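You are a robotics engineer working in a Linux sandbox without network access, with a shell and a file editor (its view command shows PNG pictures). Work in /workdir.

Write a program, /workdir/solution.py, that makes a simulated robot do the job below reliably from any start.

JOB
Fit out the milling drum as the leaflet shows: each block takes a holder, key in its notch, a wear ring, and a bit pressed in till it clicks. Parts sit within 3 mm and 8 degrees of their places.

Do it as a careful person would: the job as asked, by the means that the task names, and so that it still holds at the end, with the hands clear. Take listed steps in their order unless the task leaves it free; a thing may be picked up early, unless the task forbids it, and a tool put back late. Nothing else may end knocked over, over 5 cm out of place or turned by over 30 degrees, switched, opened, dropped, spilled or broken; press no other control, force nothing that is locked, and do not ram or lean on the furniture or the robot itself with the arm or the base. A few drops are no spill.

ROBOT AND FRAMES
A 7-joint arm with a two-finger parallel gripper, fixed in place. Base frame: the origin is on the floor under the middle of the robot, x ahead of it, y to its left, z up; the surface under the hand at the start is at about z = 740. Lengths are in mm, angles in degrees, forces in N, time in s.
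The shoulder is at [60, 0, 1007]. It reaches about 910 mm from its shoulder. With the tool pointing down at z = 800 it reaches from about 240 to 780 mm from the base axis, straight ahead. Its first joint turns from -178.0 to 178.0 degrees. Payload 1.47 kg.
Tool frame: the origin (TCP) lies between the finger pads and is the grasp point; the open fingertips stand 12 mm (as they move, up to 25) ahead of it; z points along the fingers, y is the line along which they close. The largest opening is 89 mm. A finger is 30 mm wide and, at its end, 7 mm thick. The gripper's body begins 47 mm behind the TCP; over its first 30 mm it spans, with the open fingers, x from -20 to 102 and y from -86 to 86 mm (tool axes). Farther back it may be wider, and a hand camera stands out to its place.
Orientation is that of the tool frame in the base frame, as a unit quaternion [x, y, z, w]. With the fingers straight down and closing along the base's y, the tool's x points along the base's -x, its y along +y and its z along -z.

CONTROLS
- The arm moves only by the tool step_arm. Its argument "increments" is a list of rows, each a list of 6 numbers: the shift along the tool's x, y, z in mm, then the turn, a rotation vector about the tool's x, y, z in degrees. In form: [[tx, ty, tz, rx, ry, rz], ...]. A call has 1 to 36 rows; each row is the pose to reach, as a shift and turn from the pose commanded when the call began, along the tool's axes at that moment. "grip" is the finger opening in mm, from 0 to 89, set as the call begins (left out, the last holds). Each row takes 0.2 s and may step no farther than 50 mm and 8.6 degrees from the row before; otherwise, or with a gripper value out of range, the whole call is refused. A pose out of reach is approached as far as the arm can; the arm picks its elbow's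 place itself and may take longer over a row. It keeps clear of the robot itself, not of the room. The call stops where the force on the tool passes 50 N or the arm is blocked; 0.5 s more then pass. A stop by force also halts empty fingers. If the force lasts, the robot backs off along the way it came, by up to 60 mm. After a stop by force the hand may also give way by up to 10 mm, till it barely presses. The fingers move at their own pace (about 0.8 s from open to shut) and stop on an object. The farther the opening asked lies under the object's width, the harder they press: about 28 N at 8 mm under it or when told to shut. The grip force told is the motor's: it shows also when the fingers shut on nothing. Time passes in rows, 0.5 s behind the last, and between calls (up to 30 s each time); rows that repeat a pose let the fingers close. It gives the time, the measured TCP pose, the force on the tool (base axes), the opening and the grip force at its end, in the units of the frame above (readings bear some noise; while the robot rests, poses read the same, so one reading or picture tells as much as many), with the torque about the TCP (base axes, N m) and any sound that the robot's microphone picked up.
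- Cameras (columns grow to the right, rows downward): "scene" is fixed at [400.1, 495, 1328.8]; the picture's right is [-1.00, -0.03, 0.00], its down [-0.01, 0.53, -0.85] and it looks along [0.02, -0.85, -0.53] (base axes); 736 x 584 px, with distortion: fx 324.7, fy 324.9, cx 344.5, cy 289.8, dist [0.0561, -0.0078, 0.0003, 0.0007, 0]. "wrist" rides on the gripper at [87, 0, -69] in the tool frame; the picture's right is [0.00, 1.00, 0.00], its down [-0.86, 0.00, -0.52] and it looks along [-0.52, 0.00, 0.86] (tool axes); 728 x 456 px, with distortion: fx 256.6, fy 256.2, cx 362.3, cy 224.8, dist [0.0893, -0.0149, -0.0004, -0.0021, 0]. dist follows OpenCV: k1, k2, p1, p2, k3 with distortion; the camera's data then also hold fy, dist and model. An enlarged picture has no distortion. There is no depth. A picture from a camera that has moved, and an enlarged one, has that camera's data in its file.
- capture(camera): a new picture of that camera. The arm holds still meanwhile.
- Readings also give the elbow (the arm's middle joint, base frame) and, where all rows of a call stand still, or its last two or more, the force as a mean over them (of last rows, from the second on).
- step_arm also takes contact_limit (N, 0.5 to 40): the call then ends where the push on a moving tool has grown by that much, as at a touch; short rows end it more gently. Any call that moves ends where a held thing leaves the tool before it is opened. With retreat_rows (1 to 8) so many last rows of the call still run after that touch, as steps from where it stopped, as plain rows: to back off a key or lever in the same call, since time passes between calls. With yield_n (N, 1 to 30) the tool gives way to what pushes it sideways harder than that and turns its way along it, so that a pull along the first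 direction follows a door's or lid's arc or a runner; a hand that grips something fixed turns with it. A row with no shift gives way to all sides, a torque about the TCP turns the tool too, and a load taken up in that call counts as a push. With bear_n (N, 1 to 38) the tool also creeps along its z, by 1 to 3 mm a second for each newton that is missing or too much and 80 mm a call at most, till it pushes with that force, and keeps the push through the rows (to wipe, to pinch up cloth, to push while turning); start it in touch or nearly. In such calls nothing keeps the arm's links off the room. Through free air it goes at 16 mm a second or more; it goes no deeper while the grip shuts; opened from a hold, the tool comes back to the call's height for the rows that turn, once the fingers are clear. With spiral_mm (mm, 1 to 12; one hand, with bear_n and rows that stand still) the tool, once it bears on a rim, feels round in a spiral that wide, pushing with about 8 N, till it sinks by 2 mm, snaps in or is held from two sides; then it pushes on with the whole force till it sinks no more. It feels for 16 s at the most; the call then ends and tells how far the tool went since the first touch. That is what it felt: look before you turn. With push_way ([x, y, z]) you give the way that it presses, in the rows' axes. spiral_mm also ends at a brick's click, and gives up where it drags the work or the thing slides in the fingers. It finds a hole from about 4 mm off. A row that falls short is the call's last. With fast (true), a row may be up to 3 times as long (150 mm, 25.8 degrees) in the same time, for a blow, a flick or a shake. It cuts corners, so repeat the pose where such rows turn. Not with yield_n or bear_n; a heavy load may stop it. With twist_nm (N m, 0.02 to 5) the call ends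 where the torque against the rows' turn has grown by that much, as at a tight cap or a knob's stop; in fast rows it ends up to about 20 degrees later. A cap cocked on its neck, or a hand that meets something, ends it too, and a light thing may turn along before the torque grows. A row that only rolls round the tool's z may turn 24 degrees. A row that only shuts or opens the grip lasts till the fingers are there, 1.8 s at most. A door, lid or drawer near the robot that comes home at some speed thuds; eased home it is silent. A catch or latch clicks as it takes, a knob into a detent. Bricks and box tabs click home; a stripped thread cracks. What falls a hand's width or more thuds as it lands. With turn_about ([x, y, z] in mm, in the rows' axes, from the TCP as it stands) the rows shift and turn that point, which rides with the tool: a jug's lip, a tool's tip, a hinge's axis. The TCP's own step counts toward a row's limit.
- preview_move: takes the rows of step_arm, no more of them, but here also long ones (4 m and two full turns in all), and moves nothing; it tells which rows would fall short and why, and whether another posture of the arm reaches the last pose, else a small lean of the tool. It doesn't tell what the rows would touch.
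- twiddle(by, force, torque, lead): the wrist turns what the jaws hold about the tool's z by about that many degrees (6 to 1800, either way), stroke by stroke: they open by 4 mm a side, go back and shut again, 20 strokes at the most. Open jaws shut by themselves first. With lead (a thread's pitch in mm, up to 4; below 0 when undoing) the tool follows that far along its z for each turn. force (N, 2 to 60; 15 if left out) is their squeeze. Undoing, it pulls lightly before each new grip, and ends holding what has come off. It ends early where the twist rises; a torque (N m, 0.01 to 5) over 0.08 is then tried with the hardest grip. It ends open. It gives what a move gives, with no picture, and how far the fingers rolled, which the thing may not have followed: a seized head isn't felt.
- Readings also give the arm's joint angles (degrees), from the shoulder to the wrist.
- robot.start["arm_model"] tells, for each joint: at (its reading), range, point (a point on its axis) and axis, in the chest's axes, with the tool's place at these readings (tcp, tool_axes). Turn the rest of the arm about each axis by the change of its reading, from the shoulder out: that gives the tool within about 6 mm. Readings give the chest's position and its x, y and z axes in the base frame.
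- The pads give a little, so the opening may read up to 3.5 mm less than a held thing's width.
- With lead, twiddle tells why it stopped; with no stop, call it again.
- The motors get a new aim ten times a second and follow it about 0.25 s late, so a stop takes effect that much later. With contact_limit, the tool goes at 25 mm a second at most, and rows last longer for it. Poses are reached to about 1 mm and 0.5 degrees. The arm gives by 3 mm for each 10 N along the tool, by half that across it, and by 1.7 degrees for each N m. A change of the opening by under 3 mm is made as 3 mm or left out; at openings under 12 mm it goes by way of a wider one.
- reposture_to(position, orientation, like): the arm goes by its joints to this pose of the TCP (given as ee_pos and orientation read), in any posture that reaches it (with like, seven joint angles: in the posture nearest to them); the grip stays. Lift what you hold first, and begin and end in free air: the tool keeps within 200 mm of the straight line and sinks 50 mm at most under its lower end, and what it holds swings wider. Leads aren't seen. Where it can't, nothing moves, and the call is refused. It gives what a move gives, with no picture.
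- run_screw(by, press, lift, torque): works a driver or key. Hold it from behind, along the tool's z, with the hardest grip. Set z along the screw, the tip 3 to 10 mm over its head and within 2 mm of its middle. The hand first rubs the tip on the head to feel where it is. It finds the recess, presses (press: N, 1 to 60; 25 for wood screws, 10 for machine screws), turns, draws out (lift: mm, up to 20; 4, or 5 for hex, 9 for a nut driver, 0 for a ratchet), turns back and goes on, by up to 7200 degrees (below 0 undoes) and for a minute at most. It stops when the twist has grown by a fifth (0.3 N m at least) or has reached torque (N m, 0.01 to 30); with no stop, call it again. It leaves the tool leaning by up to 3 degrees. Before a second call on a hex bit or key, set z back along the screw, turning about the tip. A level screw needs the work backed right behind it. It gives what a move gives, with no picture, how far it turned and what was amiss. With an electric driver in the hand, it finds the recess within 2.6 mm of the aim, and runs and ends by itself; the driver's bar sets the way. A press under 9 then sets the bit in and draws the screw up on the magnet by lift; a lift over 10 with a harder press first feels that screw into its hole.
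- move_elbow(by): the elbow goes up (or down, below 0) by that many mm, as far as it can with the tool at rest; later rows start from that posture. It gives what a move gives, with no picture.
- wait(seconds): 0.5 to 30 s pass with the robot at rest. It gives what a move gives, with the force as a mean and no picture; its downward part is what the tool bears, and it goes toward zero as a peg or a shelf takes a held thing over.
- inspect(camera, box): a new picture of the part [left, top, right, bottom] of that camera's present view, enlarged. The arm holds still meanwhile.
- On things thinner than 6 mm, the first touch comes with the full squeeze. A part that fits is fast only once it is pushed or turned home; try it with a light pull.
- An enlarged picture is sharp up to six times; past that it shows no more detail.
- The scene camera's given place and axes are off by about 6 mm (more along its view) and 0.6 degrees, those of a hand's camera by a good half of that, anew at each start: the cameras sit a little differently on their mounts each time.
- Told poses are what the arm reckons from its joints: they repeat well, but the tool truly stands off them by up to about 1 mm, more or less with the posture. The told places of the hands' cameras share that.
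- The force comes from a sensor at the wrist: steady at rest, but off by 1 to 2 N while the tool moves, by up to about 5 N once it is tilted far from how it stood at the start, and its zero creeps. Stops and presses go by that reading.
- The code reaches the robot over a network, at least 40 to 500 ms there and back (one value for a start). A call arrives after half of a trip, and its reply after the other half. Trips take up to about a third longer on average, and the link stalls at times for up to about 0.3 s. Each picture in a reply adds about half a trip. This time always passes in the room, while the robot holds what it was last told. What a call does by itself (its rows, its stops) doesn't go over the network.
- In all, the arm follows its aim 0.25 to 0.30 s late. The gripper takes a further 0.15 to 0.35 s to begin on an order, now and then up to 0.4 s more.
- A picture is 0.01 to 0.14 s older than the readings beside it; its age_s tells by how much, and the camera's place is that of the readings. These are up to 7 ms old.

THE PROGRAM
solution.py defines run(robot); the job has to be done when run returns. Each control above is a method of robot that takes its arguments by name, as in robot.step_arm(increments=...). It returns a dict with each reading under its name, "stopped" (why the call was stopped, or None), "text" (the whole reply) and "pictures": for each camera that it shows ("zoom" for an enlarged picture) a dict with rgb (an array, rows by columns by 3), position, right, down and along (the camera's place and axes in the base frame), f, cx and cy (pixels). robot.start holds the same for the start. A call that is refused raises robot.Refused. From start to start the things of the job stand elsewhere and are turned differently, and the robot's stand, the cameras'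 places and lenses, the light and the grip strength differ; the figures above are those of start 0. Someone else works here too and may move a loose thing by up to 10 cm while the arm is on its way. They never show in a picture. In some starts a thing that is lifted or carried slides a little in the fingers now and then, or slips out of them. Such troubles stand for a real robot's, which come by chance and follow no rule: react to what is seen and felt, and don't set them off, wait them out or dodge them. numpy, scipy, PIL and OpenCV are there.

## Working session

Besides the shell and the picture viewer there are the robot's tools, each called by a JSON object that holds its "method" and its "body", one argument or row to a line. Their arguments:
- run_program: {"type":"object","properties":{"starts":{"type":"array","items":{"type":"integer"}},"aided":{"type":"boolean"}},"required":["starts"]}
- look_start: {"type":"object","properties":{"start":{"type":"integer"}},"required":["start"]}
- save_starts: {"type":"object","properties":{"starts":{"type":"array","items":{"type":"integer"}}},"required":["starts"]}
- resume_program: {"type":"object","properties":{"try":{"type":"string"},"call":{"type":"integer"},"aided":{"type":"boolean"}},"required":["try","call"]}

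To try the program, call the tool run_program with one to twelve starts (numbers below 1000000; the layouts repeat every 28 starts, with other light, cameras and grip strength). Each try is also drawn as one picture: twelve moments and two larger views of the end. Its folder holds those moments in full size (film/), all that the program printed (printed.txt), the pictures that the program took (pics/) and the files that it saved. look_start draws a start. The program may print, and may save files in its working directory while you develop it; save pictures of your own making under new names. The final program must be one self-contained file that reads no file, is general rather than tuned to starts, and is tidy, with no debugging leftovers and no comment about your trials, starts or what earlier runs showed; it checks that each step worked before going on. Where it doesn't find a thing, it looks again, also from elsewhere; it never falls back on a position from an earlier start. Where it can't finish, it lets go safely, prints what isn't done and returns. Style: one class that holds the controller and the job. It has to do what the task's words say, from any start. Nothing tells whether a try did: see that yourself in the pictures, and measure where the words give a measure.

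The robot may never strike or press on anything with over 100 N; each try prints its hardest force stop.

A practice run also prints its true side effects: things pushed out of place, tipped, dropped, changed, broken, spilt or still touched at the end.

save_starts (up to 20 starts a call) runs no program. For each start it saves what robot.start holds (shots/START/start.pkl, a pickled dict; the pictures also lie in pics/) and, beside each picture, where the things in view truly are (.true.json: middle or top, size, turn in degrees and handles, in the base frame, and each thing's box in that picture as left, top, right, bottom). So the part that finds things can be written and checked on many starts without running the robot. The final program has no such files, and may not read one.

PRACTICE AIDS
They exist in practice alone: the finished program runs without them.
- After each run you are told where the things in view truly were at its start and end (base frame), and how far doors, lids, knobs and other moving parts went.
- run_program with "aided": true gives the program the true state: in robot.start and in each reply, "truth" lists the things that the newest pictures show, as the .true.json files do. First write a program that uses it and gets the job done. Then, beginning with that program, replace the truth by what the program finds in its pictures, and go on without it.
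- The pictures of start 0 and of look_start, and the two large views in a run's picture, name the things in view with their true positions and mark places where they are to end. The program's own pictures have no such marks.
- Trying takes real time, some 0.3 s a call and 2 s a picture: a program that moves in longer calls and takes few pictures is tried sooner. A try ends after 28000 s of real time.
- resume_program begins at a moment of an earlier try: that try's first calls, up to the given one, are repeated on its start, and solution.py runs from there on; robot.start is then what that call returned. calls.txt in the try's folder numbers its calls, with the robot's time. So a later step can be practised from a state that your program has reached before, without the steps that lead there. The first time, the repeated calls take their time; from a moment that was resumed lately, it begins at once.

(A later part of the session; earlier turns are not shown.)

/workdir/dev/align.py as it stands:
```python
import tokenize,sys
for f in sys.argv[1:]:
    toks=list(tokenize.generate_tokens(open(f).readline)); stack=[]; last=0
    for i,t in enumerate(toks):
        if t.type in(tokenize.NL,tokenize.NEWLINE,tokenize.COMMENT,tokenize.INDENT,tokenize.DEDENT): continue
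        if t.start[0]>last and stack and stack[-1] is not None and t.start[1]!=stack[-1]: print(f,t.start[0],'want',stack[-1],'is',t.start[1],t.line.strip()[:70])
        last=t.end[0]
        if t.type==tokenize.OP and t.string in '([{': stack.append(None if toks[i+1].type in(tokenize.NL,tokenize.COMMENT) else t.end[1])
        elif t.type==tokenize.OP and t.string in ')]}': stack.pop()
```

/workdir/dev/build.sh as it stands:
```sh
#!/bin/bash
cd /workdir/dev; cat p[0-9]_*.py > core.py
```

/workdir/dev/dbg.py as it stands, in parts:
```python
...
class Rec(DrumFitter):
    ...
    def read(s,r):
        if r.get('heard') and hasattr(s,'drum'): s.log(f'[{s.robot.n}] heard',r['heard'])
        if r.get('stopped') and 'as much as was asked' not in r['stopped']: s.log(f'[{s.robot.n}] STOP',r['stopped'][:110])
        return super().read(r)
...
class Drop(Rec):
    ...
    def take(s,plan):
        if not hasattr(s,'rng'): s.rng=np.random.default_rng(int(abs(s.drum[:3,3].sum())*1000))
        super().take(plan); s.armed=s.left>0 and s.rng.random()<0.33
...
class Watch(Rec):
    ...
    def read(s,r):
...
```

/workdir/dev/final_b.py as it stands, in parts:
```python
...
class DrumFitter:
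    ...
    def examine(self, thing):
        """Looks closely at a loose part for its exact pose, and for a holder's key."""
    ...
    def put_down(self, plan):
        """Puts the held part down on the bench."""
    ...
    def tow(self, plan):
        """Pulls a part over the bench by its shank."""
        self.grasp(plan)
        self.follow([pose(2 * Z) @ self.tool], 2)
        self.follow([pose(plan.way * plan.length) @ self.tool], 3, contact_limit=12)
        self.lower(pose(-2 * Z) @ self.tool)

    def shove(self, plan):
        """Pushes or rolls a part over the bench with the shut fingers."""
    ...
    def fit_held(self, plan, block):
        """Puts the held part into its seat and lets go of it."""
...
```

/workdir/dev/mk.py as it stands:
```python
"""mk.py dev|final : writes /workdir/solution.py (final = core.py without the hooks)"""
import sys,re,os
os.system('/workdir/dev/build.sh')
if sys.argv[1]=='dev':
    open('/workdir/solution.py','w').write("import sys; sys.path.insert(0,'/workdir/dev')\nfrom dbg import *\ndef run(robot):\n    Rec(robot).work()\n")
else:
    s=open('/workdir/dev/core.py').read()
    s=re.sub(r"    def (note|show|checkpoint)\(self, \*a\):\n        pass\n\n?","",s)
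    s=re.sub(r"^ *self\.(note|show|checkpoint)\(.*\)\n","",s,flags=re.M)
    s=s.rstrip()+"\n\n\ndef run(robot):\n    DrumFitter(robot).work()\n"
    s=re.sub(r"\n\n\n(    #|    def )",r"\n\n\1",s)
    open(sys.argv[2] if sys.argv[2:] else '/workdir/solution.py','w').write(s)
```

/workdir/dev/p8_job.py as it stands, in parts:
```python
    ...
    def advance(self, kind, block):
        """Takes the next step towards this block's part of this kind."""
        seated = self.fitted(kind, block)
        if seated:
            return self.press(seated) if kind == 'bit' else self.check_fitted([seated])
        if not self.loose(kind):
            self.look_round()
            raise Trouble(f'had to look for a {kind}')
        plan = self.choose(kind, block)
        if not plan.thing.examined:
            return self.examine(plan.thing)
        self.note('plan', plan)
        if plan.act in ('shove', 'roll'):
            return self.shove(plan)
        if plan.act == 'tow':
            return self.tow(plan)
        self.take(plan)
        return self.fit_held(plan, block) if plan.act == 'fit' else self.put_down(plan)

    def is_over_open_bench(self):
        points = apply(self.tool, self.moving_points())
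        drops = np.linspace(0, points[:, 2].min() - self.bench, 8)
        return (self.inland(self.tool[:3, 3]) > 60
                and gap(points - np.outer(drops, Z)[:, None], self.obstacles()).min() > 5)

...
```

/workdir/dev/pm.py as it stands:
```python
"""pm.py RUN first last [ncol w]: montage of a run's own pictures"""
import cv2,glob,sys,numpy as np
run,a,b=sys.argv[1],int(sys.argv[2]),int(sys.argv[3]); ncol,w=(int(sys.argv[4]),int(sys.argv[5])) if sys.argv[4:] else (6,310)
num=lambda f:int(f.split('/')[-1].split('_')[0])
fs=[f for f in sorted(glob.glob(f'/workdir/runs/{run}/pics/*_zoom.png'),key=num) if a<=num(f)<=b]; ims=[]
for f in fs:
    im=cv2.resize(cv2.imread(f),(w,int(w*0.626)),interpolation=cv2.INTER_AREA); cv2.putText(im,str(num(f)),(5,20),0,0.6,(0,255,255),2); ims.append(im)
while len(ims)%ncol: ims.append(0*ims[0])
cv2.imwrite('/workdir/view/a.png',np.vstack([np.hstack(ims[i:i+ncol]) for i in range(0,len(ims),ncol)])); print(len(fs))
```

```bash
cd /workdir; cat dev/p7_hand.py
```

```text
    # ------------------------------------------------------------ looking at one part

    @staticmethod
    def middle(thing):
        return apply(thing.pose, Z * MIDDLE[thing.kind])

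    def refit(self, thing, views, reaches=(4, 3, 2, 1.5, 1), stiffness=0.0):
        """Refines a part's pose in these pictures; returns how well they bear it out."""
        model = self.model(thing.kind, self.middle(thing), thing, keyed=thing.keyed)
        stiffness = stiffness + np.r_[np.zeros(5), not thing.keyed]
        T = self.fit(thing.pose, model, views, reaches, stiffness)
        mark = self.agreement(T, model, views)
        self.note('refit', thing.kind, mark, inverse(thing.pose) @ T)
        if mark > SURE:
            thing.pose = self.settled(thing.kind, T)
        return mark

    def examine(self, thing):
        """Looks closely at a loose part for its exact pose, and for a holder's key."""
        kind, spot = thing.kind, self.middle(thing)
        on_rim = kind == 'ring' and thing.pose[2, 2] < 0.8
        views = self.close_look(spot, 3 if kind == 'holder' else 2,
                                facing=thing.pose[:3, 2] if on_rim else None)
        thing.keyed = False
        if self.refit(thing, views) < GOOD:
            model = self.model(kind, spot, thing)
            T, mark = (self.any_ring(spot, model, views) if kind == 'ring'
                       else self.second_thoughts(kind, thing.pose, model, views))
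            self.note('second thoughts', mark, inverse(thing.pose) @ T)
            showing = sum(self.agreement(T, model, [view]) > FAINT for view in views)
            if mark < SURE or showing < 2 or not self.can_lie(kind, T, thing):
                self.refuted[kind].append(spot)
                raise Lost(f"the {kind} isn't where it was", thing)
            thing.pose = self.settled(kind, T)
        thing.examined, thing.mark = True, 1.0
        if kind == 'holder':
            self.examine_key(thing, views)

    def examine_key(self, thing, views):
        """Looks at a holder from the side where its key seems to be, till that is beyond doubt."""
        for _ in range(3):
            self.find_key(thing, views)
            guess = thing.pose[:3, 0]
            views += self.close_look(self.middle(thing), 1, facing=guess + 0.5 * Z)
            if self.refit(thing, views[-1:], (1,), 1e3) < FAINT:
                raise Lost("the holder isn't where it was", thing)
            lead = self.find_key(thing, views)
            self.note('key', lead, angle(guess, thing.pose[:3, 0]))
            if lead > 5 and angle(guess, thing.pose[:3, 0]) < 45:
                thing.keyed = True
                self.refit(thing, views, (2, 1.5, 1, 1))
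                return
        raise Trouble("the holder's key doesn't show")

    def look_in_hand(self, view):
        """Measures how the part sits in the fingers; returns how far it has slid or turned."""
        thing = self.held
        T = self.tool @ thing.in_hand
        closing = self.tool[:3, :3] @ (0.01, 1, 0)
        start = frame(apply(T, Z * MIDDLE[thing.kind]), T[:3, 2], np.cross(closing, T[:3, 2]))
        inner = inverse(start) @ T
        whole = self.model(thing.kind, start[:3, 3], thing, keyed=thing.keyed)

        def model(F, view):
            return whole(F @ inner, view)

        reaches, stiffness = (3, 2, 1.5, 1, 0.7, 0.7), [0.1, 0.3, 0.1, 3, 0.05, 0.3]
        starts = start @ pose(np.outer((0, -5, 5), Z))
        F, mark = self.best_fit(starts, model, [view], reaches, stiffness)
        for pitches in (np.arange(-30, 31, 10), np.outer(np.arange(40, 131, 10), (1, -1)).ravel()):
            if mark < GOOD + 0.05:
                starts = [pose(self.tool[:3, :3] @ (x, 0, z)) @ start @ spin(Y, pitch)
                          for x, z, pitch in box(range(-12, 13, 6), range(-6, 19, 6), pitches)]
                other = self.best_fit(starts, model, [view], (4,) + reaches, stiffness)
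                F, mark = max((F, mark), other, key=lambda found: found[1])
        slide = inverse(start) @ F
        self.note('in hand', mark, slide)
        self.show(view, model(F, view))
        if mark < SURE + 0.08:
            raise Trouble(f"couldn't make out the {thing.kind} in the fingers")
        thing.in_hand = inverse(self.tool) @ F @ inner
        return max(norm(slide[:3, 3]), norm(turn_of(slide)))

    def locate_block(self, block, views, parts=()):
        """The shift by which a block shows off its reckoned place, going by these parts on it or
        else by its face; how well the pictures bear that out; and by how many edges."""
        face = self.drum @ BLOCKS[block]
        marks = [(self.model(t.kind, face[:3, 3], t), inverse(face) @ t.pose) for t in parts]
        hiding = [s for t in self.things if t is self.held or t.block is not None and not parts
                  for s in placed(self.tool @ t.in_hand if t is self.held else t.pose,
                                  SHAPES[t.kind] + SHAPES['key'] * t.keyed)]

        def model(F, view):
            edges = np.vstack([whole(F @ inner, view) for whole, inner in marks]
                              or [self.drum_edges(F @ inverse(BLOCKS[block]), view)])
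            edges = edges[norm(edges[:, :3] - F[:3, 3], axis=1) < 70]
            return edges[self.in_sight(view, edges[:, :3], hiding, -0.5)]

        stiffness = [0.5, 0.5, 3 if len(views) == 1 else 0.5, 300, 300, 300]
        F = self.fit(face, model, views, (3, 2, 1.5, 1, 0.7), stiffness)
        mark, count = self.agreement(F, model, views), sum(len(model(F, view)) for view in views)
        self.note('seat', mark, inverse(face) @ F, count)
        self.show(views[0], model(F, views[0]))
        return F @ inverse(face) if mark > SURE else np.eye(4), mark, count

    def look_at_seat(self, view, block):
        """The shift by which the place for the held part lies off its reckoned place."""
        below = [t for t in self.things if t.block == block]
        shift, mark, count = self.locate_block(block, [view], below)
        if below and mark < SURE + 0.03 and count > 35 and not self.setbacks[self.held.kind][block]:
            self.sound_up_to = None
            raise Trouble("the block doesn't look as it should")
        return shift

    def show(self, *a):
        pass

    # ------------------------------------------------------------ taking and putting down

    def spare_opening(self, tool, way, width, solids):
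        """The widest opening round a part of this width that the things beside it allow."""
        path = pose(np.outer([0, 12, 30], way)) @ tool
        for opening in (width + 24, width + 18, width + 13):
            points = hand_points(opening)
            if min(gap(apply(path, points), solids).min() - 3,
                   apply(tool, points)[:, 2].min() - self.bench - 1) > 0:
                return opening
        return width + 8

    def approach(self, plan, way):
        """Takes the hand to 55 mm short of the plan's grip; returns that grip's present pose."""
        thing = plan.thing
        goal = thing.pose @ plan.grip
        self.travel(pose(55 * way) @ goal, then=goal)
        view = self.photograph(apply(thing.pose, SURFACE[thing.kind] * (1.6, 1.6, 1)))
        in_view = len(self.model(thing.kind, self.middle(thing), thing)(thing.pose, view)) > 25
        if in_view and self.refit(thing, [view], (3, 2, 1.5, 1), np.r_[2, 2, 2, 3, 3, 3]) < FAINT:
            self.mishaps.append(goal)
            raise Lost(f"the {thing.kind} isn't where it was", thing)
        return thing.pose @ plan.grip

    def grasp(self, plan):
        """Grips a part where it lies."""
        thing = plan.thing
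        goal = thing.pose @ plan.grip
        way = self.way_out(goal, plan.width, self.obstacles(thing))
        opening = self.spare_opening(goal, way, plan.width, self.obstacles(thing))
        self.set_grip(opening)
        goal = self.approach(plan, way)
        self.follow([pose(40 * way) @ goal, goal], 5, contact_limit=4)
        self.note('down', inverse(goal) @ self.tool, self.reply['stopped'])
        arrived, thing.examined = self.offset(goal) < 2.5, False
        if arrived:
            self.set_grip(0)
            self.note('grip', self.opening, plan.width, self.reply['force'])
        if not arrived or not (-1.6 if thing.keyed else -4) < self.opening - plan.width < 1.5:
            self.mishaps.append(goal)
            self.set_grip(opening)
            self.follow([pose(55 * way) @ goal], 8)
            raise Trouble(f"the fingers didn't get a true hold of the {thing.kind}")
        thing.in_hand = inverse(self.tool) @ thing.pose
        centring = (inverse(plan.grip) - thing.in_hand)[1] @ (0, 0, MIDDLE[thing.kind], 1)
        thing.in_hand[1, 3] += centring
        thing.width, self.held = self.opening, thing

    def take(self, plan):
        """Grips a part and lifts it a little."""
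        self.grasp(plan)
        lift = self.lift()
        self.follow([pose(lift) @ self.tool], norm(lift) / 5.5)
        self.note('lift', self.opening, self.reply['force'], self.reply['stopped'], lift.round())

    def lift(self):
        """The shift that frees the held part: along a bore, straight up, or aslant from under a
        ledge and away from the bench's edge."""
        T, solids = self.tool @ self.held.in_hand, self.obstacles()
        if T[2, 2] > 0.7 and gap(T[None, :3, 3], solids)[0] < -3:
            return 50 * T[:3, 2]
        ways = level(heading(self.drum[:3, 0]) + np.arange(0, 360, 45))
        shifts = np.vstack([30 * Z] + [ways * aside + Z * up for aside, up in (
            (12, 30), (30, 75), (60, 75), (95, 75), (30, 30), (55, 30), (90, 30))])
        path = pose(np.multiply.outer(np.linspace(0.2, 1, 5), shifts)) @ self.tool
        onward = pose(np.outer((20, 45), Z))[:, None] @ path[-1]
        room = self.room(np.concatenate([path, onward]), self.moving_points(), solids, 8)
        costs = (np.minimum(self.postures(path[-1], self.joints)[1], 6) + norm(shifts, axis=1) / 60
                 + 2 * np.maximum(0, 4 - room[:5].min(0)) + np.maximum(0, 1 - room[5:].min(0)) / 2
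                 + np.maximum(0, 140 - self.inland(self.middle(self.held) + shifts)) / 25)
        return shifts[costs.argmin()]

    def peril(self, tools):
        """How apt the held part is to get lost if it falls with the tool there: it bounces the
        more the higher it falls from, and the drum's shell sends it rolling."""
        places = (tools @ self.held.in_hand @ pose(Z * MIDDLE[self.held.kind]))[..., :3, 3]
        height = np.maximum(20, places[..., 2] - self.bench)
        beside = (np.abs(apply(inverse(self.drum), places)[..., :2]) - (99, 170)).max(-1)
        return ((height / 200) ** 2 + 4 * np.exp(-2 * np.maximum(0, self.inland(places)) / height)
                + 3 * soft(beside, 15, -15))

    def crossings(self, goal, like):
        """Level swings, low over the bench, that turn the hand about the upright as the goal
        needs it: the pose to rise to first, the joints at the end, and the peril. Best first."""
        points, solids = self.moving_points(), self.obstacles()
        turn = goal[:3, :3] @ self.tool[:3, :3].T
        yaw = np.degrees(np.arctan2(turn[1, 0] - turn[0, 1], turn[0, 0] + turn[1, 1]))
        least = max(0, self.bench + CARRY_HEIGHT - apply(self.tool, points)[:, 2].min())
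        bearing, length, rise = box(range(0, 360, 20), range(1, 362, 40), (0, 35, 70)).T
        starts = pose(np.outer(least + rise, Z)) @ self.tool
        ends = pose(level(bearing) * length[:, None]) @ starts
        ends[:, :3, :3] = spin(Z, yaw)[:3, :3] @ self.tool[:3, :3]
        first, (last, strain) = self.postures(starts, self.joints)[0], self.postures(ends, like)
        seconds = 1.5 + np.abs(last - first).max(1) / 50
        peril = self.peril(np.linspace(starts, ends, 5)).mean(0)
        costs = seconds * peril + length / 800 + strain / 4
        guesses = costs + (norm((goal - ends)[:, :3, 3], axis=1) / CLIMB_SPEED
                           * (self.peril(ends) + 2 * self.peril(goal)) / 3)
        for share in (1, 0.5, 0.25, 0.75):
            live = np.flatnonzero(guesses < np.inf)
            if len(live):
                poses = self.forward(first[live] + share * (last - first)[live])[0]
                guesses[live[self.room(poses, points[::3], solids) < 12]] = np.inf
        for k in np.argsort(guesses):
            if guesses[k] < np.inf:
                up = self.room(np.linspace(self.tool, starts[k], 8), points, solids)
                over = self.forward(np.linspace(first[k], last[k], 16))[0]
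                if up.min() > min(up[0], 4) - 2 and self.room(over, points, solids).min() > 12:
                    guesses[norm((ends - ends[k])[:, :3, 3], axis=1) < 65] = np.inf
                    yield starts[k], last[k], costs[k]

    def climb(self, joints, goal):
        """The least perilous clear curve from this posture up to a pose, and its peril."""
        points, solids = self.moving_points(), self.obstacles()
        start = self.forward(joints[None])[0][0]
        shift, turn = (start - goal)[:3, 3], turn_of(inverse(goal) @ start)
        rise, aside, over = box((0.5, 1, 1.5), (0, 0.4), (0, 40, 80, 130)).T[..., None, None]
        t = np.linspace(0, 1, 15)[:, None]
        curves = ((1 - t) ** 3 * shift + 3 * (1 - t) ** 2 * t * (shift - rise * shift * Z)
                  + 3 * (1 - t) * t ** 2 * (aside * shift * (1, 1, 0) + over * Z))
        paths = pose(curves) @ goal @ pose(turn=(1 - t) * turn)
        seconds = norm(np.diff(curves, axis=1), axis=2) / CLIMB_SPEED
        costs = (seconds * self.peril(paths[:, 1:])).sum(1)
        room = self.room(paths, points, solids)
        wanted = np.minimum(20, room[:, -1:] - 3 + 0.1 * norm(curves, axis=2))
        costs[(room < np.minimum(wanted, room[:, :1] + 30 * t.T)).any(1)] = np.inf
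        path = paths[costs.argmin()]
        return path, costs.min() + self.postures(path, joints)[1].max() / 4

    def carry(self, goal, then):
        """Takes the held part up to a pose so that it is only briefly at a height from which it
        could bounce off the bench: it goes low as far as it can, and then climbs in one sweep."""
        least, best = np.inf, None
        for start, joints, cost in islice(self.crossings(goal, self.postures(then[None])[0][0]), 5):
            path, more = self.climb(joints, goal)
            if cost + more < least:
                least, best = cost + more, (start, joints, path)
        if best is not None:
            start, joints, path = best
            self.note('carry', apply(inverse(self.drum), np.array([self.tool, start, path[0]])[:, :3, 3]).round().tolist())
            if not (self.offset(start) > 3 and self.follow([start]) or self.swing(joints)):
                self.follow(path[2::2], CLIMB_SPEED / 5)
            self.note('climbed', inverse(goal) @ self.tool, (self.joints - self.postures(goal[None], joints)[0][0]).round().tolist())

    def let_go(self, way):
        """Opens the fingers and draws the hand back."""
        thing, self.held = self.held, None
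        thing.pose = self.tool @ thing.in_hand
        self.set_grip(self.spare_opening(self.tool, way, self.opening + 2, self.obstacles(thing)))
        self.follow([pose(way * 55) @ self.tool], 10)

    def view_of_held(self, *more):
        """An enlarged picture of the held part and of these further points."""
        thing = self.held
        return self.photograph(np.vstack([apply(self.tool @ thing.in_hand, (
            SURFACE[thing.kind] * (1.3, 1.3, 1.15) - 8 * Z)), *more]))

    def lower(self, goal):
        """Lowers the held part till it rests on something, and leaves it there."""
        self.follow([goal], 2, contact_limit=3)
        self.note('lowered', inverse(goal) @ self.tool, self.reply['stopped'])
        self.let_go(self.way_out(self.tool, self.opening, self.obstacles()))

    def put_down(self, plan):
        """Puts the held part down on the bench."""
        thing = self.held
        for _ in range(3):
            self.travel(pose(Z * 30) @ plan.goal @ inverse(thing.in_hand),
                        then=plan.goal @ plan.grip)
            if self.look_in_hand(self.view_of_held()) < 10:
                goal = plan.goal @ inverse(thing.in_hand)
                self.follow([pose(Z * 12) @ goal], 10)
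                return self.lower(pose(Z * -4) @ goal)
            self.follow([pose(Z * 40) @ self.tool], 10)
            plan = self.put_down_plan()
            if plan.cost == np.inf:
                break
        raise Trouble(f'the {thing.kind} turned in the fingers')

    def tow(self, plan):
        """Pulls a part over the bench by its shank."""
        self.grasp(plan)
        self.follow([pose(2 * Z) @ self.tool], 2)
        self.follow([pose(plan.way * plan.length) @ self.tool], 3, contact_limit=12)
        self.note('towed', self.opening, self.reply['force'], self.reply['stopped'])
        self.lower(pose(-2 * Z) @ self.tool)

    def shove(self, plan):
        """Pushes or rolls a part over the bench with the shut fingers."""
        thing = plan.thing
        self.set_grip(0)
        goal = self.approach(plan, Z)
        self.follow([pose(Z * 35) @ goal, goal], 4, contact_limit=3)
        self.note('down', inverse(goal) @ self.tool, self.reply['stopped'])
        arrived, stroke = self.offset(goal) < 2.5, pose(plan.way * plan.stroke)
        if arrived and plan.act == 'roll':
            bearing = dict(bear_n=4, push_way=(-self.tool[2, :3]).tolist())
            self.follow([self.tool] * 4, **bearing)
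            self.note('bears', (self.tool - goal)[:3, 3], self.reply['force'])
            self.follow([stroke @ self.tool], 1.5, **bearing)
        elif arrived:
            # A bit rolls on at the speed it was pushed with.
            self.follow([stroke @ goal], 1.2 if thing.kind == 'bit' else 3, contact_limit=7)
        self.note('shoved', (self.tool - goal)[:3, 3].round(), self.reply['force'], self.reply['stopped'])
        share = np.clip((self.tool - goal)[:3, 3] @ plan.way / plan.stroke, 0, 1)
        if share * plan.stroke < 15:
            self.mishaps.append(goal)
        thing.pose, thing.examined = pose(plan.way * plan.length * share) @ thing.pose, False
        back = pose(plan.way * -2.5 * (arrived and plan.act == 'shove')) @ self.tool
        self.follow([back, pose(Z * 55) @ back], 8)

    # ------------------------------------------------------------ fitting

    def held_at(self, seat, height, roll=0.0):
        """The tool pose that has the held part this far out of its seat."""
        return seat @ pose(Z * height, Z * roll) @ inverse(self.held.in_hand)

    def short_of(self, seat):
        """How far the held part still stands out of its seat."""
        return (inverse(seat) @ self.tool @ self.held.in_hand)[2, 3]

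    def way_in(self, seat):
        """The tool's poses with the held part just before its seat, and as far in as it can go."""
        kind = self.held.kind
        return (self.held_at(seat, TRAVEL[kind] + 16),
                self.held_at(seat, overhang(kind, inverse(self.held.in_hand))))

    def line_up(self, seat, block):
        """Brings the held part just before its seat; returns the seat as measured there."""
        thing = self.held
        for _ in range(3):
            before, within = self.way_in(seat)
            self.travel(before, then=within)
            view = self.view_of_held(apply(seat, barrel((32, TRAVEL[thing.kind]))))
            slid = self.look_in_hand(view)
            if thing.keyed and abs(self.opening - thing.width) > 1.5:
                raise Trouble('the holder rolled in the fingers')
            if slid < 4.5:
                return self.look_at_seat(view, block) @ seat
            seats, costs = self.fittings(thing, block, inverse(thing.in_hand)[None],
                                         np.array([self.opening]))
            if costs[0] == np.inf:
                break
            seat = seats[0]
        raise Trouble(f'the {thing.kind} slid too far in the fingers')

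    def slide_in(self, seat):
        """Slides the held part into its seat by feel; returns whether it is safe to let go of."""
        kind = self.held.kind
        entry, end = TRAVEL[kind], overhang(kind, inverse(self.held.in_hand)) - 3
        self.follow([self.held_at(seat, entry + 7)], 5)
        met = self.follow([self.held_at(seat, end)], 1.5, contact_limit=7)
        self.note('in', inverse(seat) @ self.tool @ self.held.in_hand, self.reply['force'])
        if met and self.short_of(seat) > entry - 3.5:
            way = -seat[:3, 2] @ self.tool[:3, :3]
            self.read(self.robot.step_arm(increments=[[0.0] * 6], bear_n=8, spiral_mm=5,
                                          push_way=way.tolist()))
            self.note('spiral', inverse(seat) @ self.tool @ self.held.in_hand, self.reply['stopped'])
            seat = seat @ pose((inverse(seat) @ self.tool @ self.held.in_hand)[:3, 3] * (1, 1, 0))
            if self.short_of(seat) > entry - 3.5:
                return False
        if kind == 'bit':
            beyond = self.held_at(seat, end - 4)
            met = self.follow([beyond], 1.2, contact_limit=26, yield_n=2) or met
            self.note('push', inverse(seat) @ self.tool @ self.held.in_hand, end + 3, self.reply['force'], self.clicked())
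            return bool(met or self.clicked()) and self.short_of(seat) < RETAINED + 2
        if self.short_of(seat) > 1.5:
            self.follow([self.held_at(seat, end)], 1.5, contact_limit=12, yield_n=2)
            self.note('on', inverse(seat) @ self.tool @ self.held.in_hand, self.reply['force'])
        rest = self.short_of(seat)
        if kind == 'holder' and 5 < rest < 16:
            # The key rests on the block's face: feel to both sides for the notch.
            for roll in np.outer(np.arange(3, 25, 3), (1, -1)).ravel():
                self.follow([self.held_at(seat, rest + 3, roll)], 2)
                self.follow([self.held_at(seat, end, roll)], 1.5, contact_limit=6)
                self.note('notch', roll, self.short_of(seat))
                if self.short_of(seat) < rest - 3:
                    self.follow([self.held_at(seat, end, roll)], 1.5, contact_limit=10, yield_n=2)
                    break
        return self.short_of(seat) < min(5, entry / 2)

    def clicked(self):
        return any(word in ' '.join(self.sounds) for word in ('snap', 'click'))

    def fit_held(self, plan, block):
        """Puts the held part into its seat and lets go of it."""
        thing, axis = self.held, plan.goal[:3, 2]
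        self.carry(*self.way_in(plan.goal))
        try:
            for _ in range(3):
                seat = self.line_up(plan.goal, block)
                self.sounds.clear()
                if self.slide_in(seat):
                    break
                back = TRAVEL[thing.kind] + 16 - self.short_of(seat)
                self.follow([pose(axis * back) @ self.tool], 5)
            else:
                raise Trouble(f"the {thing.kind} wouldn't go into its seat")
        except Lost:
            if norm((thing.pose - plan.goal)[:3, 3]) > 110:
                raise
            self.set_grip(50)
            self.follow([pose(axis * 55) @ self.tool], 10)
            thing.block, thing.home, self.sound_up_to = block, False, None
            return self.check_fitted([thing])
        self.let_go(axis)
        thing.block, thing.clicked = block, self.clicked()
        thing.home = thing.kind != 'bit'
        view = self.photograph(apply(thing.pose, SURFACE[thing.kind] * (1.5, 1.5, 1)))
        if self.refit(thing, [view], (3, 2, 1.5, 1), np.r_[1, 1, 2, 1, 1, 1]) < SURE:
            self.check_fitted([thing])
        elif thing.home:
            thing.pose = plan.goal

    def bear_down(self, start, goal, axis, clicked):
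        """Presses along an axis till the click. A side load would jam a bit, and the arm gives way
        aslant, so each short step also steers: till the click by the load, then over the goal."""
        self.follow([pose(3 * axis) @ start], 4)
        unloaded, aim, relief = np.array(self.reply['force']), self.tool[:3, 3], 0
        for _ in range(30):
            load, clicked = self.reply['force'] - unloaded, clicked or self.clicked()
            push, short = load @ axis, (self.tool - goal)[:3, 3] @ axis
            relief = 0 if clicked else relief + (load - push * axis) / 8
            miss = ((goal if push > 4 else start) - self.tool)[:3, 3] + relief
            aside = miss - (miss @ axis) * axis
            seated = clicked and push > 10
            self.note('bear', push, short, aside @ self.drum[:3, :3], (load - push * axis) @ self.drum[:3, :3], self.sounds[-1])
            if (seated and norm(aside) < 1) or push > 43 or short < -5:
                break
            step = aside / max(1, norm(aside) / 2)
            step -= 0 if seated else axis * min(2.5, (47 - push) / 6)
            aim = aim + step
            row = [*step @ self.tool[:3, :3], 0, 0, 0]
            if self.read(self.robot.step_arm(increments=[row]))['stopped']:
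                return
        uphill = unit(Z - axis * axis[2])
        self.follow([pose(self.tool[:3, 3] - aim + 1.5 * uphill) @ self.tool], 2)

    def press(self, thing):
        """Pushes a bit home with the shut fingertips till it clicks, and sets its stack upright."""
        seat = self.seat('bit', thing.block)
        axis, tip = seat[:3, 2], apply(thing.pose, Z * 97)
        # The stack sags towards the notch: the tip is led a little past upright, and the
        # fingertips' long side runs that way.
        homeward = apply(seat, (-1, 0, 97)) - tip
        rolls, leans = np.arange(0, 360, 30), np.array([0, -12, 12, -24, 24])[:, None]
        tools = (frame(tip, axis, seat[:3, 0]) @ spin(Z, rolls) @ spin(Y, 180 + leans)
                 @ pose(-Z * fingertip(0)))
        costs = np.abs(leans) / 8 + 2 * np.abs(level(rolls)[:, 1]) + self.rate(
            pose(homeward) @ tools, 0, axis, self.obstacles(thing), 25 - homeward @ axis)
        start = tools.reshape(-1, 4, 4)[costs.argmin()]
        goal = pose(homeward) @ start
        self.travel(pose(25 * axis) @ start, then=goal)
        self.set_grip(0)
        self.sounds.clear()
        self.bear_down(start, goal, axis, thing.clicked)
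        self.note('press', angle(start[:3, 2], -axis), self.sounds, self.reply['force'], inverse(goal) @ self.tool, homeward @ seat[:3, :3])
        thing.clicked = thing.clicked or self.clicked()
        self.follow([pose(30 * axis) @ self.tool], 8)
        if thing.clicked:
            thing.pose, thing.home = seat, True
        else:
            self.mishaps.append(goal)
            self.check_fitted([thing])
```

```bash
cd /workdir; python3 - <<'E'
p='/workdir/dev/p8_job.py'; s=open(p).read()
old='''        if plan.act in ('shove', 'roll'):
            return self.shove(plan)
        if plan.act == 'tow':
            return self.tow(plan)
        self.take(plan)
        return self.fit_held(plan, block) if plan.act == 'fit' else self.put_down(plan)
'''
new='''        if plan.act in ('shove', 'roll'):
            self.shove(plan)
        elif plan.act == 'tow':
            self.tow(plan)
        else:
            self.take(plan)
            if plan.act == 'fit':
                return self.fit_held(plan, block)
            self.put_down(plan)
        # A part that was moved on the bench may have stuck or rolled on.
        return self.examine(plan.thing)
'''
assert s.count(old)==1; open(p,'w').write(s.replace(old,new))
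E
cat dev/p6_plan.py
```

```text
    # ------------------------------------------------------------ planning

    def seat(self, kind, block):
        """The pose of such a part when it is fitted to this block."""
        return self.drum @ BLOCKS[block] @ pose(Z * SEAT[kind])

    def rate(self, tools, openings, ways, solids, depth=55.0):
        """What it costs to bring the hand to each of these poses from `depth` mm along its way;
        infinite where the arm can't get there or the hand has no room."""
        shape = tools.shape[:-2]
        ways = np.broadcast_to(ways, shape + (3,)).reshape(-1, 3)
        openings = np.broadcast_to(openings, shape).ravel().round()
        tools = tools.reshape(-1, 4, 4)
        corners = np.vstack([c for c, _ in hand_pieces(openings.max())])
        live = np.flatnonzero((tools[:, 2, 2] < -0.2)
                              & (apply(tools, corners)[..., 2].min(1) > self.bench - 3))
        costs = np.full(len(tools), np.inf)
        if len(live):
            joints, strain = self.postures(tools[live])
            costs[live] = strain + self.postures(pose(depth * ways[live]) @ tools[live], joints)[1]
            elbow, wrist = np.moveaxis(self.forward(joints)[1][:, [3, 5], None], 1, 0)
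            forearm = wrist + np.linspace(0, 1, 8)[:, None] * (elbow - wrist)
            room = gap(forearm, solids, 70).min(1)
            costs[live] += np.where(room < 52, np.inf, (70 - room) / 4)
        for opening in np.unique(openings):
            points = hand_points(opening)
            body = points[:, 2] < -35
            for back in (0, 0.2 * depth, 0.55 * depth, depth):
                live = np.flatnonzero(np.isfinite(costs) & (openings == opening))
                if len(live):
                    world = apply(pose(back * ways[live]) @ tools[live], points)
                    room = gap(world, solids, 16)
                    fingers = room[:, ~body].min(1)
                    rest = np.minimum(room, world[..., 2] - self.bench)[:, body].min(1)
                    lowest = world[..., 2].min(1) - self.bench
                    blocked = (fingers < 0.5) | (rest < 2) | (lowest < 0.9)
                    room = np.maximum(0, np.minimum(fingers, rest - 6))
                    costs[live] += np.where(blocked, np.inf, 0.8 / (1 + room / 2) ** 1.5
                                            + 0.7 * np.maximum(0, 6.5 - rest))
        for failed in self.mishaps:
            costs += 3 * ((norm(tools[:, :3, 3] - failed[:3, 3], axis=1) < 15)
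                          & (angle(tools[:, :3, 2], failed[:3, 2]) < 20)
                          & (np.abs(tools[:, :3, 1] @ failed[:3, 1]) > 0.93))
        return costs.reshape(shape)

    def rate_grips(self, tools, widths, solids):
        """What it costs to bring the opened hand to each of these poses, by either way."""
        upward, backward = ways_out(tools)
        openings = np.broadcast_to(widths, tools.shape[:-2]) + 8
        costs = self.rate(tools, openings, upward, solids)
        other = np.isinf(costs) & (angle(upward, backward) > 10)
        if other.any():
            costs[other] = 1 + self.rate(tools[other], openings[other], backward[other], solids)
        return costs

    def way_out(self, tool, width, solids):
        """The better way for the opened hand to come to this pose or to leave it."""
        ways = ways_out(tool)
        return ways[np.argmin(self.rate(np.array([tool, tool]), width + 8, ways, solids) + (0, 1))]

    def lying_on(self, thing, ignored=()):
        """The loose parts that weigh this one down."""
        body = apply(thing.pose, np.vstack([SURFACE[thing.kind], EDGES[thing.kind][:, :3]]))
        above = body + np.multiply.outer([8, 16, 28], Z)[:, None]
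        return [t for t in self.loose('holder', 'bit', thing.kind)
                if not any(t is other for other in (thing, *ignored))
                and gap(above, placed(t.pose, SHAPES[t.kind])).min() < -3]

    def shank_picks(self, thing, T, solids):
        """Like picks, for the grips on a part's shank."""
        poses, widths, costs = shank_grips(thing.kind, heading(T[2, :3]))
        head = placed(T, SHAPES[thing.kind][1:] + SHAPES['key'] * thing.keyed)
        return poses, widths, costs + self.rate_grips(T @ poses, widths, solids + head)

    def picks(self, thing, at=None, ignored=(), under=()):
        """The grips on a part, with what it costs to take it by each where it lies."""
        T, solids = thing.pose if at is None else at, self.obstacles(thing, *ignored)
        first_roll = heading(T[2, :3]) if abs(T[2, 2]) < 0.9 else 0
        for between in (0, 5, 10):
            poses, widths, costs = grips(thing.kind, first_roll + between)
            if at is None and self.lying_on(thing, (*ignored, *under)):
                return poses, widths, costs + np.inf
            tools = T @ poses
            costs = costs + self.rate_grips(tools, widths, solids) + 1.5 * np.abs(tools[..., 2, 1])
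            if costs.min() < np.inf:
                return poses, widths, costs
        # A holder is too heavy to be lifted by its shank.
        return self.shank_picks(thing, T, solids) if thing.kind == 'bit' else (poses, widths, costs)

    def fittings(self, thing, block, poses, widths):
        """For each of these grips, the cheapest pose of the part in its seat, and its cost."""
        seat = self.seat(thing.kind, block)
        seats = seat @ spin(Z, [0] if thing.kind == 'holder' else np.arange(0, 360, 15))
        short = overhang(thing.kind, poses)
        tools = pose(np.outer(short, seat[:3, 2]))[:, None] @ seats @ poses[:, None]
        costs = self.rate(tools, widths[:, None] + 8, seat[:3, 2], self.obstacles(thing))
        return seats[costs.argmin(1)], costs.min(1) + np.where(short < RETAINED, short / 6, np.inf)

    def direct_plan(self, thing, block, picks):
        """The cheapest way to take a part and fit it with one grip. There is none for a holder
        whose key stayed hidden: it has to be put into the open first."""
        poses, widths, costs = picks
        if thing.kind == 'holder':
            chosen = np.isfinite(costs) & (thing.keyed or not thing.examined)
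        else:
            chosen = np.isfinite(costs) & (np.arange(costs.shape[1]) == costs.argmin(1)[:, None])
        if not chosen.any():
            return NO_PLAN
        seats, more = self.fittings(thing, block, poses[chosen], widths[chosen])
        best = np.argmin(costs[chosen] + more)
        return SimpleNamespace(cost=(costs[chosen] + more)[best], grip=poses[chosen][best],
                               width=widths[chosen][best], goal=seats[best], thing=thing, act='fit')

    def free_spots(self, thing, count=10):
        """Open places on the bench within easy reach, with a cost for each."""
        spots = self.grid(20, [0])[0].reshape(-1, 3).astype(float)
        edge = self.inland(spots)
        room = np.min([gap(spots + Z * z, self.obstacles(thing), 120) for z in (5, 35)], 0)
        distance = norm((spots - self.shoulder)[:, :2], axis=1)
        costs = ((120 - room) / 25 + np.maximum(0, 150 - edge) / 40 + np.abs(distance - 450) / 120
                 + norm(spots - thing.pose[:3, 3], axis=1) / 170)
        costs[(edge < 70) | (room < 45)] = np.inf
        found = []
        while len(found) < count and np.isfinite(costs.min()):
            found.append((spots[costs.argmin()], costs.min()))
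            costs[norm(spots - found[-1][0], axis=1) < 90] = np.inf
        return found

    def rests(self, thing, spot, grip):
        """The poses in which a part held by this grip can be put down there, with their costs."""
        bearings = heading(spot - self.shoulder) + np.arange(0, 360, 30)
        found = [(pose(spot, Z * bearing), 6.0 * (thing.kind == 'bit')) for bearing in bearings]
        if thing.kind != 'ring':
            hand_up = spin(Z, -heading(-grip[:3, 2])) @ pose(-Z * MIDDLE[thing.kind])
            body = np.vstack([SURFACE[thing.kind]] + [KEY] * thing.keyed)
            for bearing in bearings[3:10]:
                T = frame(spot, level(bearing), Z) @ hand_up
                lowest = apply(T, body)[:, 2].min()
                found.append((pose(Z * (self.bench - lowest)) @ T, 3.0 * (thing.kind == 'holder')
                              + angle(level(bearing), self.shoulder - spot) / 90))
        return found

    def regrip_plan(self, thing, block, picks):
        """The cheapest way to put a part down in the open, so that it can be fitted from there."""
        poses, widths, costs = picks
        chosen = [(k, costs[k].argmin()) for k in np.argsort(costs.min(1))[:14]
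                  if costs[k].min() < np.inf]
        options = [SimpleNamespace(cost=costs[k] + spot_cost + rest_cost, act='shift', thing=thing,
                                   grip=poses[k], width=widths[k], goal=T)
                   for spot, spot_cost in self.free_spots(thing) for k in chosen
                   for T, rest_cost in self.rests(thing, spot, poses[k])]
        if not options:
            return NO_PLAN
        goals = np.array([option.goal for option in options])
        costs = [option.cost for option in options] + self.rate_grips(
            goals @ [option.grip for option in options], [option.width for option in options],
            self.obstacles(thing))
        best, ranks = NO_PLAN, costs.copy()
        for _ in range(12):
            k = ranks.argmin()
            if ranks[k] + 2 >= best.cost:
                break
            onward = 0 if block is None else min(
                15, self.direct_plan(thing, block, self.picks(thing, goals[k])).cost)
            options[k].cost = costs[k] + onward
            best = min(best, options[k], key=lambda option: option.cost)
            apart = np.abs(goals - goals[k])[:, :3, 2:].max((1, 2))
            ranks += np.where(apart < 0.1, np.inf, (apart < 90) * onward / 10)
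        return best

    def put_down_plan(self):
        """The cheapest way to be rid of the held part, as it now sits in the fingers."""
        thing = self.held
        thing.pose = self.tool @ thing.in_hand
        pick = inverse(thing.in_hand), self.opening, 0.0
        return self.regrip_plan(thing, None, [np.array([[value]]) for value in pick])

    def nudge(self, act, tools, solids, ways, lengths=SHOVES, strokes=SHOVES + 5, unsure=0):
        """A way to move a part with the shut fingers: their poses and the costs of these, the
        directions, how far part and fingers go, and how far the part may stray."""
        costs = self.rate(tools, 0, Z, solids) + angle(tools[:, :3, 2], -Z) / 30 + unsure
        return SimpleNamespace(act=act, tools=tools, costs=costs, width=0, ways=ways,
                               lengths=lengths, strokes=strokes, stray=25 * np.min(unsure))

    def hooking(self, ring):
        """The ways to shove a ring with a corner of the shut fingers, dipped 6 mm into its hole."""
        tilt, bearing, roll = box((18, 28, 40), range(0, 360, 30), range(0, 360, 30)).T
        turns = pose(turn=level(bearing) * tilt[:, None]) @ spin(Z, roll) @ spin(Y, 180)
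        tips = apply(turns, skin(box((-15.5, 15.5), (-7.5, 7.5), fingertip(0) - np.r_[12, 0]), 1.5))
        lowest = tips[..., 2].min(1, keepdims=True)
        dipped = np.where((tips[..., 2] < lowest + 6)[..., None], tips[..., :2], np.nan)
        centre = (np.nanmin(dipped, 1) + np.nanmax(dipped, 1)) / 2
        fits = np.nanmax(norm(dipped - centre[:, None], axis=2), 1) < 12.5
        tools = pose(self.middle(ring) - Z - np.c_[centre, lowest]) @ turns
        return [self.nudge('shove', tools[fits], self.obstacles(ring), COMPASS)]

    def rolling(self, bit):
        """The ways to roll a lying bit aside, with an edge of the shut fingertips on its collar."""
        top, side = apply(bit.pose, 50 * Z) + 21 * Z, unit(np.cross(Z, bit.pose[:3, 2]))
        leans = np.arange(-40, 41, 10)
        local = spin(Z, [[0], [180]]) @ spin(X, leans) @ pose(
            -7.5 * np.outer(np.sign(leans), Y) - Z * fingertip(0))
        return [self.nudge('roll', frame(top - lead * way, -Z, way) @ local.reshape(-1, 4, 4),
                           self.obstacles(), [way], [lead + 12], [2 * lead + 24])
                for way in (side, -side) for lead in (12, 6, 0)]

    def pushing(self, thing):
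        """The ways to push a lying part with the shut fingers, lengthwise or sideways."""
        T, is_bit = thing.pose, thing.kind == 'bit'
        radius, shank = PROFILES[thing.kind][0][-1]
        length, axis = PROFILES[thing.kind][-1][-1][1], unit(T[:3, 2] * (1, 1, 0))
        own = placed(T, SHAPES[thing.kind] + SHAPES['key'] * thing.keyed)
        fingers = np.vstack([skin(c, 6) for c, _ in hand_pieces(0)[:8:4]])
        leans = np.arange(-36, 37, 12)
        aside, roll, *lean = np.array(list(product((-6, 0, 6), range(0, 360, 30), leans, leans))).T
        local = (pose(np.outer(aside, Y), np.c_[lean[0], lean[1], 0 * roll]) @ spin(Z, roll)
                 @ pose(-Z * fingertip(0)))
        backs, out = np.arange(10, 70, 4), (T[:3, 3] - self.shoulder) * (1, 1, 0)
        down = unit(out) * np.clip((norm(out) - 650) / 200, 0, 1) - Z
        # Where along the part, how far over its axis, at what angle to it, and how unsure that is.
        touches = [(0, -6, 0, 0), (shank, radius + 2.5, 0, 1), (length, -4, 180, 6 * is_bit)] + [
            (along, up, turn, unsure + 3 * is_bit) for turn in (90, -90)
            for along, up, unsure in ((50, -10, 2), (10, -5, 4), (length - 8, -4, 4))]
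        hand, found = hand_points(0, 3), []
        for along, up, turn, unsure in touches:
            spot, way = apply(T, Z * along) + Z * up, level(heading(axis) + turn)
            tools = frame(spot, down, way) @ local
            tools = pose(np.outer(spot[2] - apply(tools, fingers)[..., 2].min(1), Z)) @ tools
            fine = self.room(pose(-14 * way) @ tools, hand, self.obstacles(thing), 5) > -2
            if fine.any():
                path = pose(-np.outer(backs, way))[:, None] @ tools[fine]
                clear = gap(apply(path, fingers), own, 5).min(-1) > 4
                starts = path[clear.argmax(0), np.arange(fine.sum())]
                bites = gap(apply(pose(15 * way) @ starts, fingers), own, 5).min(-1) < -3
                costs = (unsure + np.abs(aside) / 10 + 1.5 * (roll % 90 > 0))[fine]
                ways = level(heading(way) + np.r_[-1, 0, 1] * (15 if turn % 180 else 5))
                found.append(self.nudge('shove', starts, self.obstacles(), ways,
                                        unsure=np.where(bites, costs, np.inf)))
        return found

    def towing(self, thing):
        """The ways to pull a lying part along by its shank."""
        poses, widths, costs = self.shank_picks(thing, thing.pose, self.obstacles(thing))
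        return [SimpleNamespace(act='tow', tools=thing.pose @ poses.reshape(-1, 4, 4), ways=COMPASS,
                                costs=costs.ravel() - 4, width=widths.max(), lengths=SHOVES,
                                strokes=SHOVES, stray=0)]

    def nudges(self, thing):
        """The ways to move a ring or a lying part without lifting it."""
        lying = abs(thing.pose[2, 2]) < 0.8
        if self.lying_on(thing) or lying == (thing.kind == 'ring'):
            return []
        if thing.kind == 'ring':
            return self.hooking(thing)
        rolls = thing.kind == 'bit' and abs(thing.pose[2, 2]) < 0.2
        return self.pushing(thing) + self.towing(thing) + (self.rolling(thing) if rolls else [])

    def tightness(self, spot, solids):
        """How hemmed in or out of the way this spot is for the hand."""
        reach = norm((spot - self.shoulder)[:2])
        return ((90 - gap(spot + np.outer((0, 40, 80), Z), solids, 90)).mean() / 12
                + max(0, reach - 700, 300 - reach) / 30)

    def shove_plan(self, thing):
        """The cheapest way to shove, roll or tow a part out of a tight spot."""
        T, middle, solids = thing.pose, self.middle(thing), self.obstacles(thing)
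        body = apply(T, np.vstack([SURFACE[thing.kind], EDGES[thing.kind][:, :3]]))
        options = []
        for nudge in self.nudges(thing):
            few = [k for k in np.argsort(nudge.costs)[:150] if nudge.costs[k] < np.inf]
            tools, opening = nudge.tools[few], nudge.width and nudge.width + 8
            hand = hand_points(opening, 2)
            for way in nudge.ways if few else ():
                least = 10
                outward = self.inland(middle + 100 * way) < self.inland(middle) + 20
                for length, stroke in zip(nudge.lengths, nudge.strokes):
                    path = pose(np.outer((stroke - 12, stroke), way))[:, None] @ tools
                    least = np.minimum(least, self.room(path, hand, solids, 10).min(0))
                    swept = body + np.linspace(0, length, 12)[:, None, None] * way
                    room, spot = gap(swept, solids, 10).min(1), middle + way * length
                    if (least.max() < 1 or room.min() < min(room[0], 0) - 2
                            or self.inland(spot) < 45 + nudge.stray * outward):
                        break
                    costs = nudge.costs[few] + np.where(least > 1, (10 - least) / 5, np.inf)
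                    top = np.argsort(costs)[:12]
                    costs = costs[top] + self.rate(path[-1, top], opening, Z, solids) / 2
                    options.append(SimpleNamespace(
                        cost=costs.min() + length / 45 + self.tightness(spot, solids), thing=thing,
                        act=nudge.act, way=way, length=length, stroke=stroke, width=nudge.width,
                        grip=inverse(T) @ tools[top[costs.argmin()]]))
        best, at_present = NO_PLAN, self.tightness(middle, solids)
        for option in sorted(options, key=lambda o: o.cost)[:40]:
            if option.cost < best.cost:
                shift = option.way * option.length
                easier = self.tightness(middle + shift, solids) < at_present - 0.3
                onward = self.picks(thing, pose(shift) @ T)[2].min()
                option.cost += min(12, onward) if easier else onward
                best = min(best, option, key=lambda o: o.cost)
        return best

    def clearing_plan(self, thing, *waiting):
        """A plan that takes a loose part away from one that it keeps the fingers from."""
        def distance(other):
            return gap(apply(thing.pose, SURFACE[thing.kind]),
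                       placed(other.pose, SHAPES[other.kind]), 90).min()

        near = sorted((t for t in self.loose(*PARTS) if distance(t) < 80
                       and not any(t is other for other in (thing, *waiting))), key=distance)
        blocking = self.lying_on(thing, waiting) or [
            t for t in near if np.isfinite(self.picks(thing, ignored=[t])[2]).any()] or near
        for other in blocking:
            plan = self.regrip_plan(other, None, self.picks(other, under=(thing, *waiting)))
            if plan.cost == np.inf:
                plan = self.shove_plan(other)
            if plan.cost == np.inf and len(waiting) < 2:
                plan = self.clearing_plan(other, thing, *waiting)
            if plan.cost < np.inf:
                return plan
        return NO_PLAN

    def choose(self, kind, block):
        """The next thing to do so that this block gets a part of this kind."""
        parts = sorted(self.loose(kind), key=lambda t: (
            not t.examined, norm(t.pose[:3, 3] - self.seat(kind, block)[:3, 3])))
        picks, plans = [], []
        for thing in parts:
            picks.append(self.picks(thing))
            plans.append(self.direct_plan(thing, block, picks[-1]))
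            if plans[-1].cost < 2.5 + thing.examined:
                return plans[-1]
        if cheapest(plans).cost > 7:
            plans += [self.regrip_plan(thing, block, p) for thing, p in zip(parts, picks)]
        if cheapest(plans).cost == np.inf:
            plans = [*map(self.shove_plan, parts), *map(self.clearing_plan, parts)]
        if cheapest(plans).cost < np.inf:
            return cheapest(plans)
        if parts[-1].examined:
            raise Lost(f'found no way to take a {kind}', parts[0])
        return SimpleNamespace(act='look', thing=parts[-1])
```

```bash
cd /workdir; python3 dev/mk.py final; cp solution.py dev/final_c.py; awk 'length>100' solution.py; python3 dev/align.py solution.py; diff dev/final_b.py solution.py; rm -rf __pycache__; python3 -c "
for l in (3,6,12,18,19,20,24,9,5,23,27,13): print(l,[n for n in range(168,230) if n%28==l])"
```

```text
solution.py 1670 want 24 is 28 or self.inland(spot) < 45 + nudge.stray * outward):
2258,2262c2258,2267
<             return self.shove(plan)
<         if plan.act == 'tow':
<             return self.tow(plan)
<         self.take(plan)
<         return self.fit_held(plan, block) if plan.act == 'fit' else self.put_down(plan)
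---
>             self.shove(plan)
>         elif plan.act == 'tow':
>             self.tow(plan)
>         else:
>             self.take(plan)
>             if plan.act == 'fit':
>                 return self.fit_held(plan, block)
>             self.put_down(plan)
>         # A part that was moved on the bench may have stuck or rolled on.
>         return self.examine(plan.thing)
3 [171, 199, 227]
6 [174, 202]
12 [180, 208]
18 [186, 214]
19 [187, 215]
20 [188, 216]
24 [192, 220]
9 [177, 205]
5 [173, 201, 229]
23 [191, 219]
27 [195, 223]
13 [181, 209]
```

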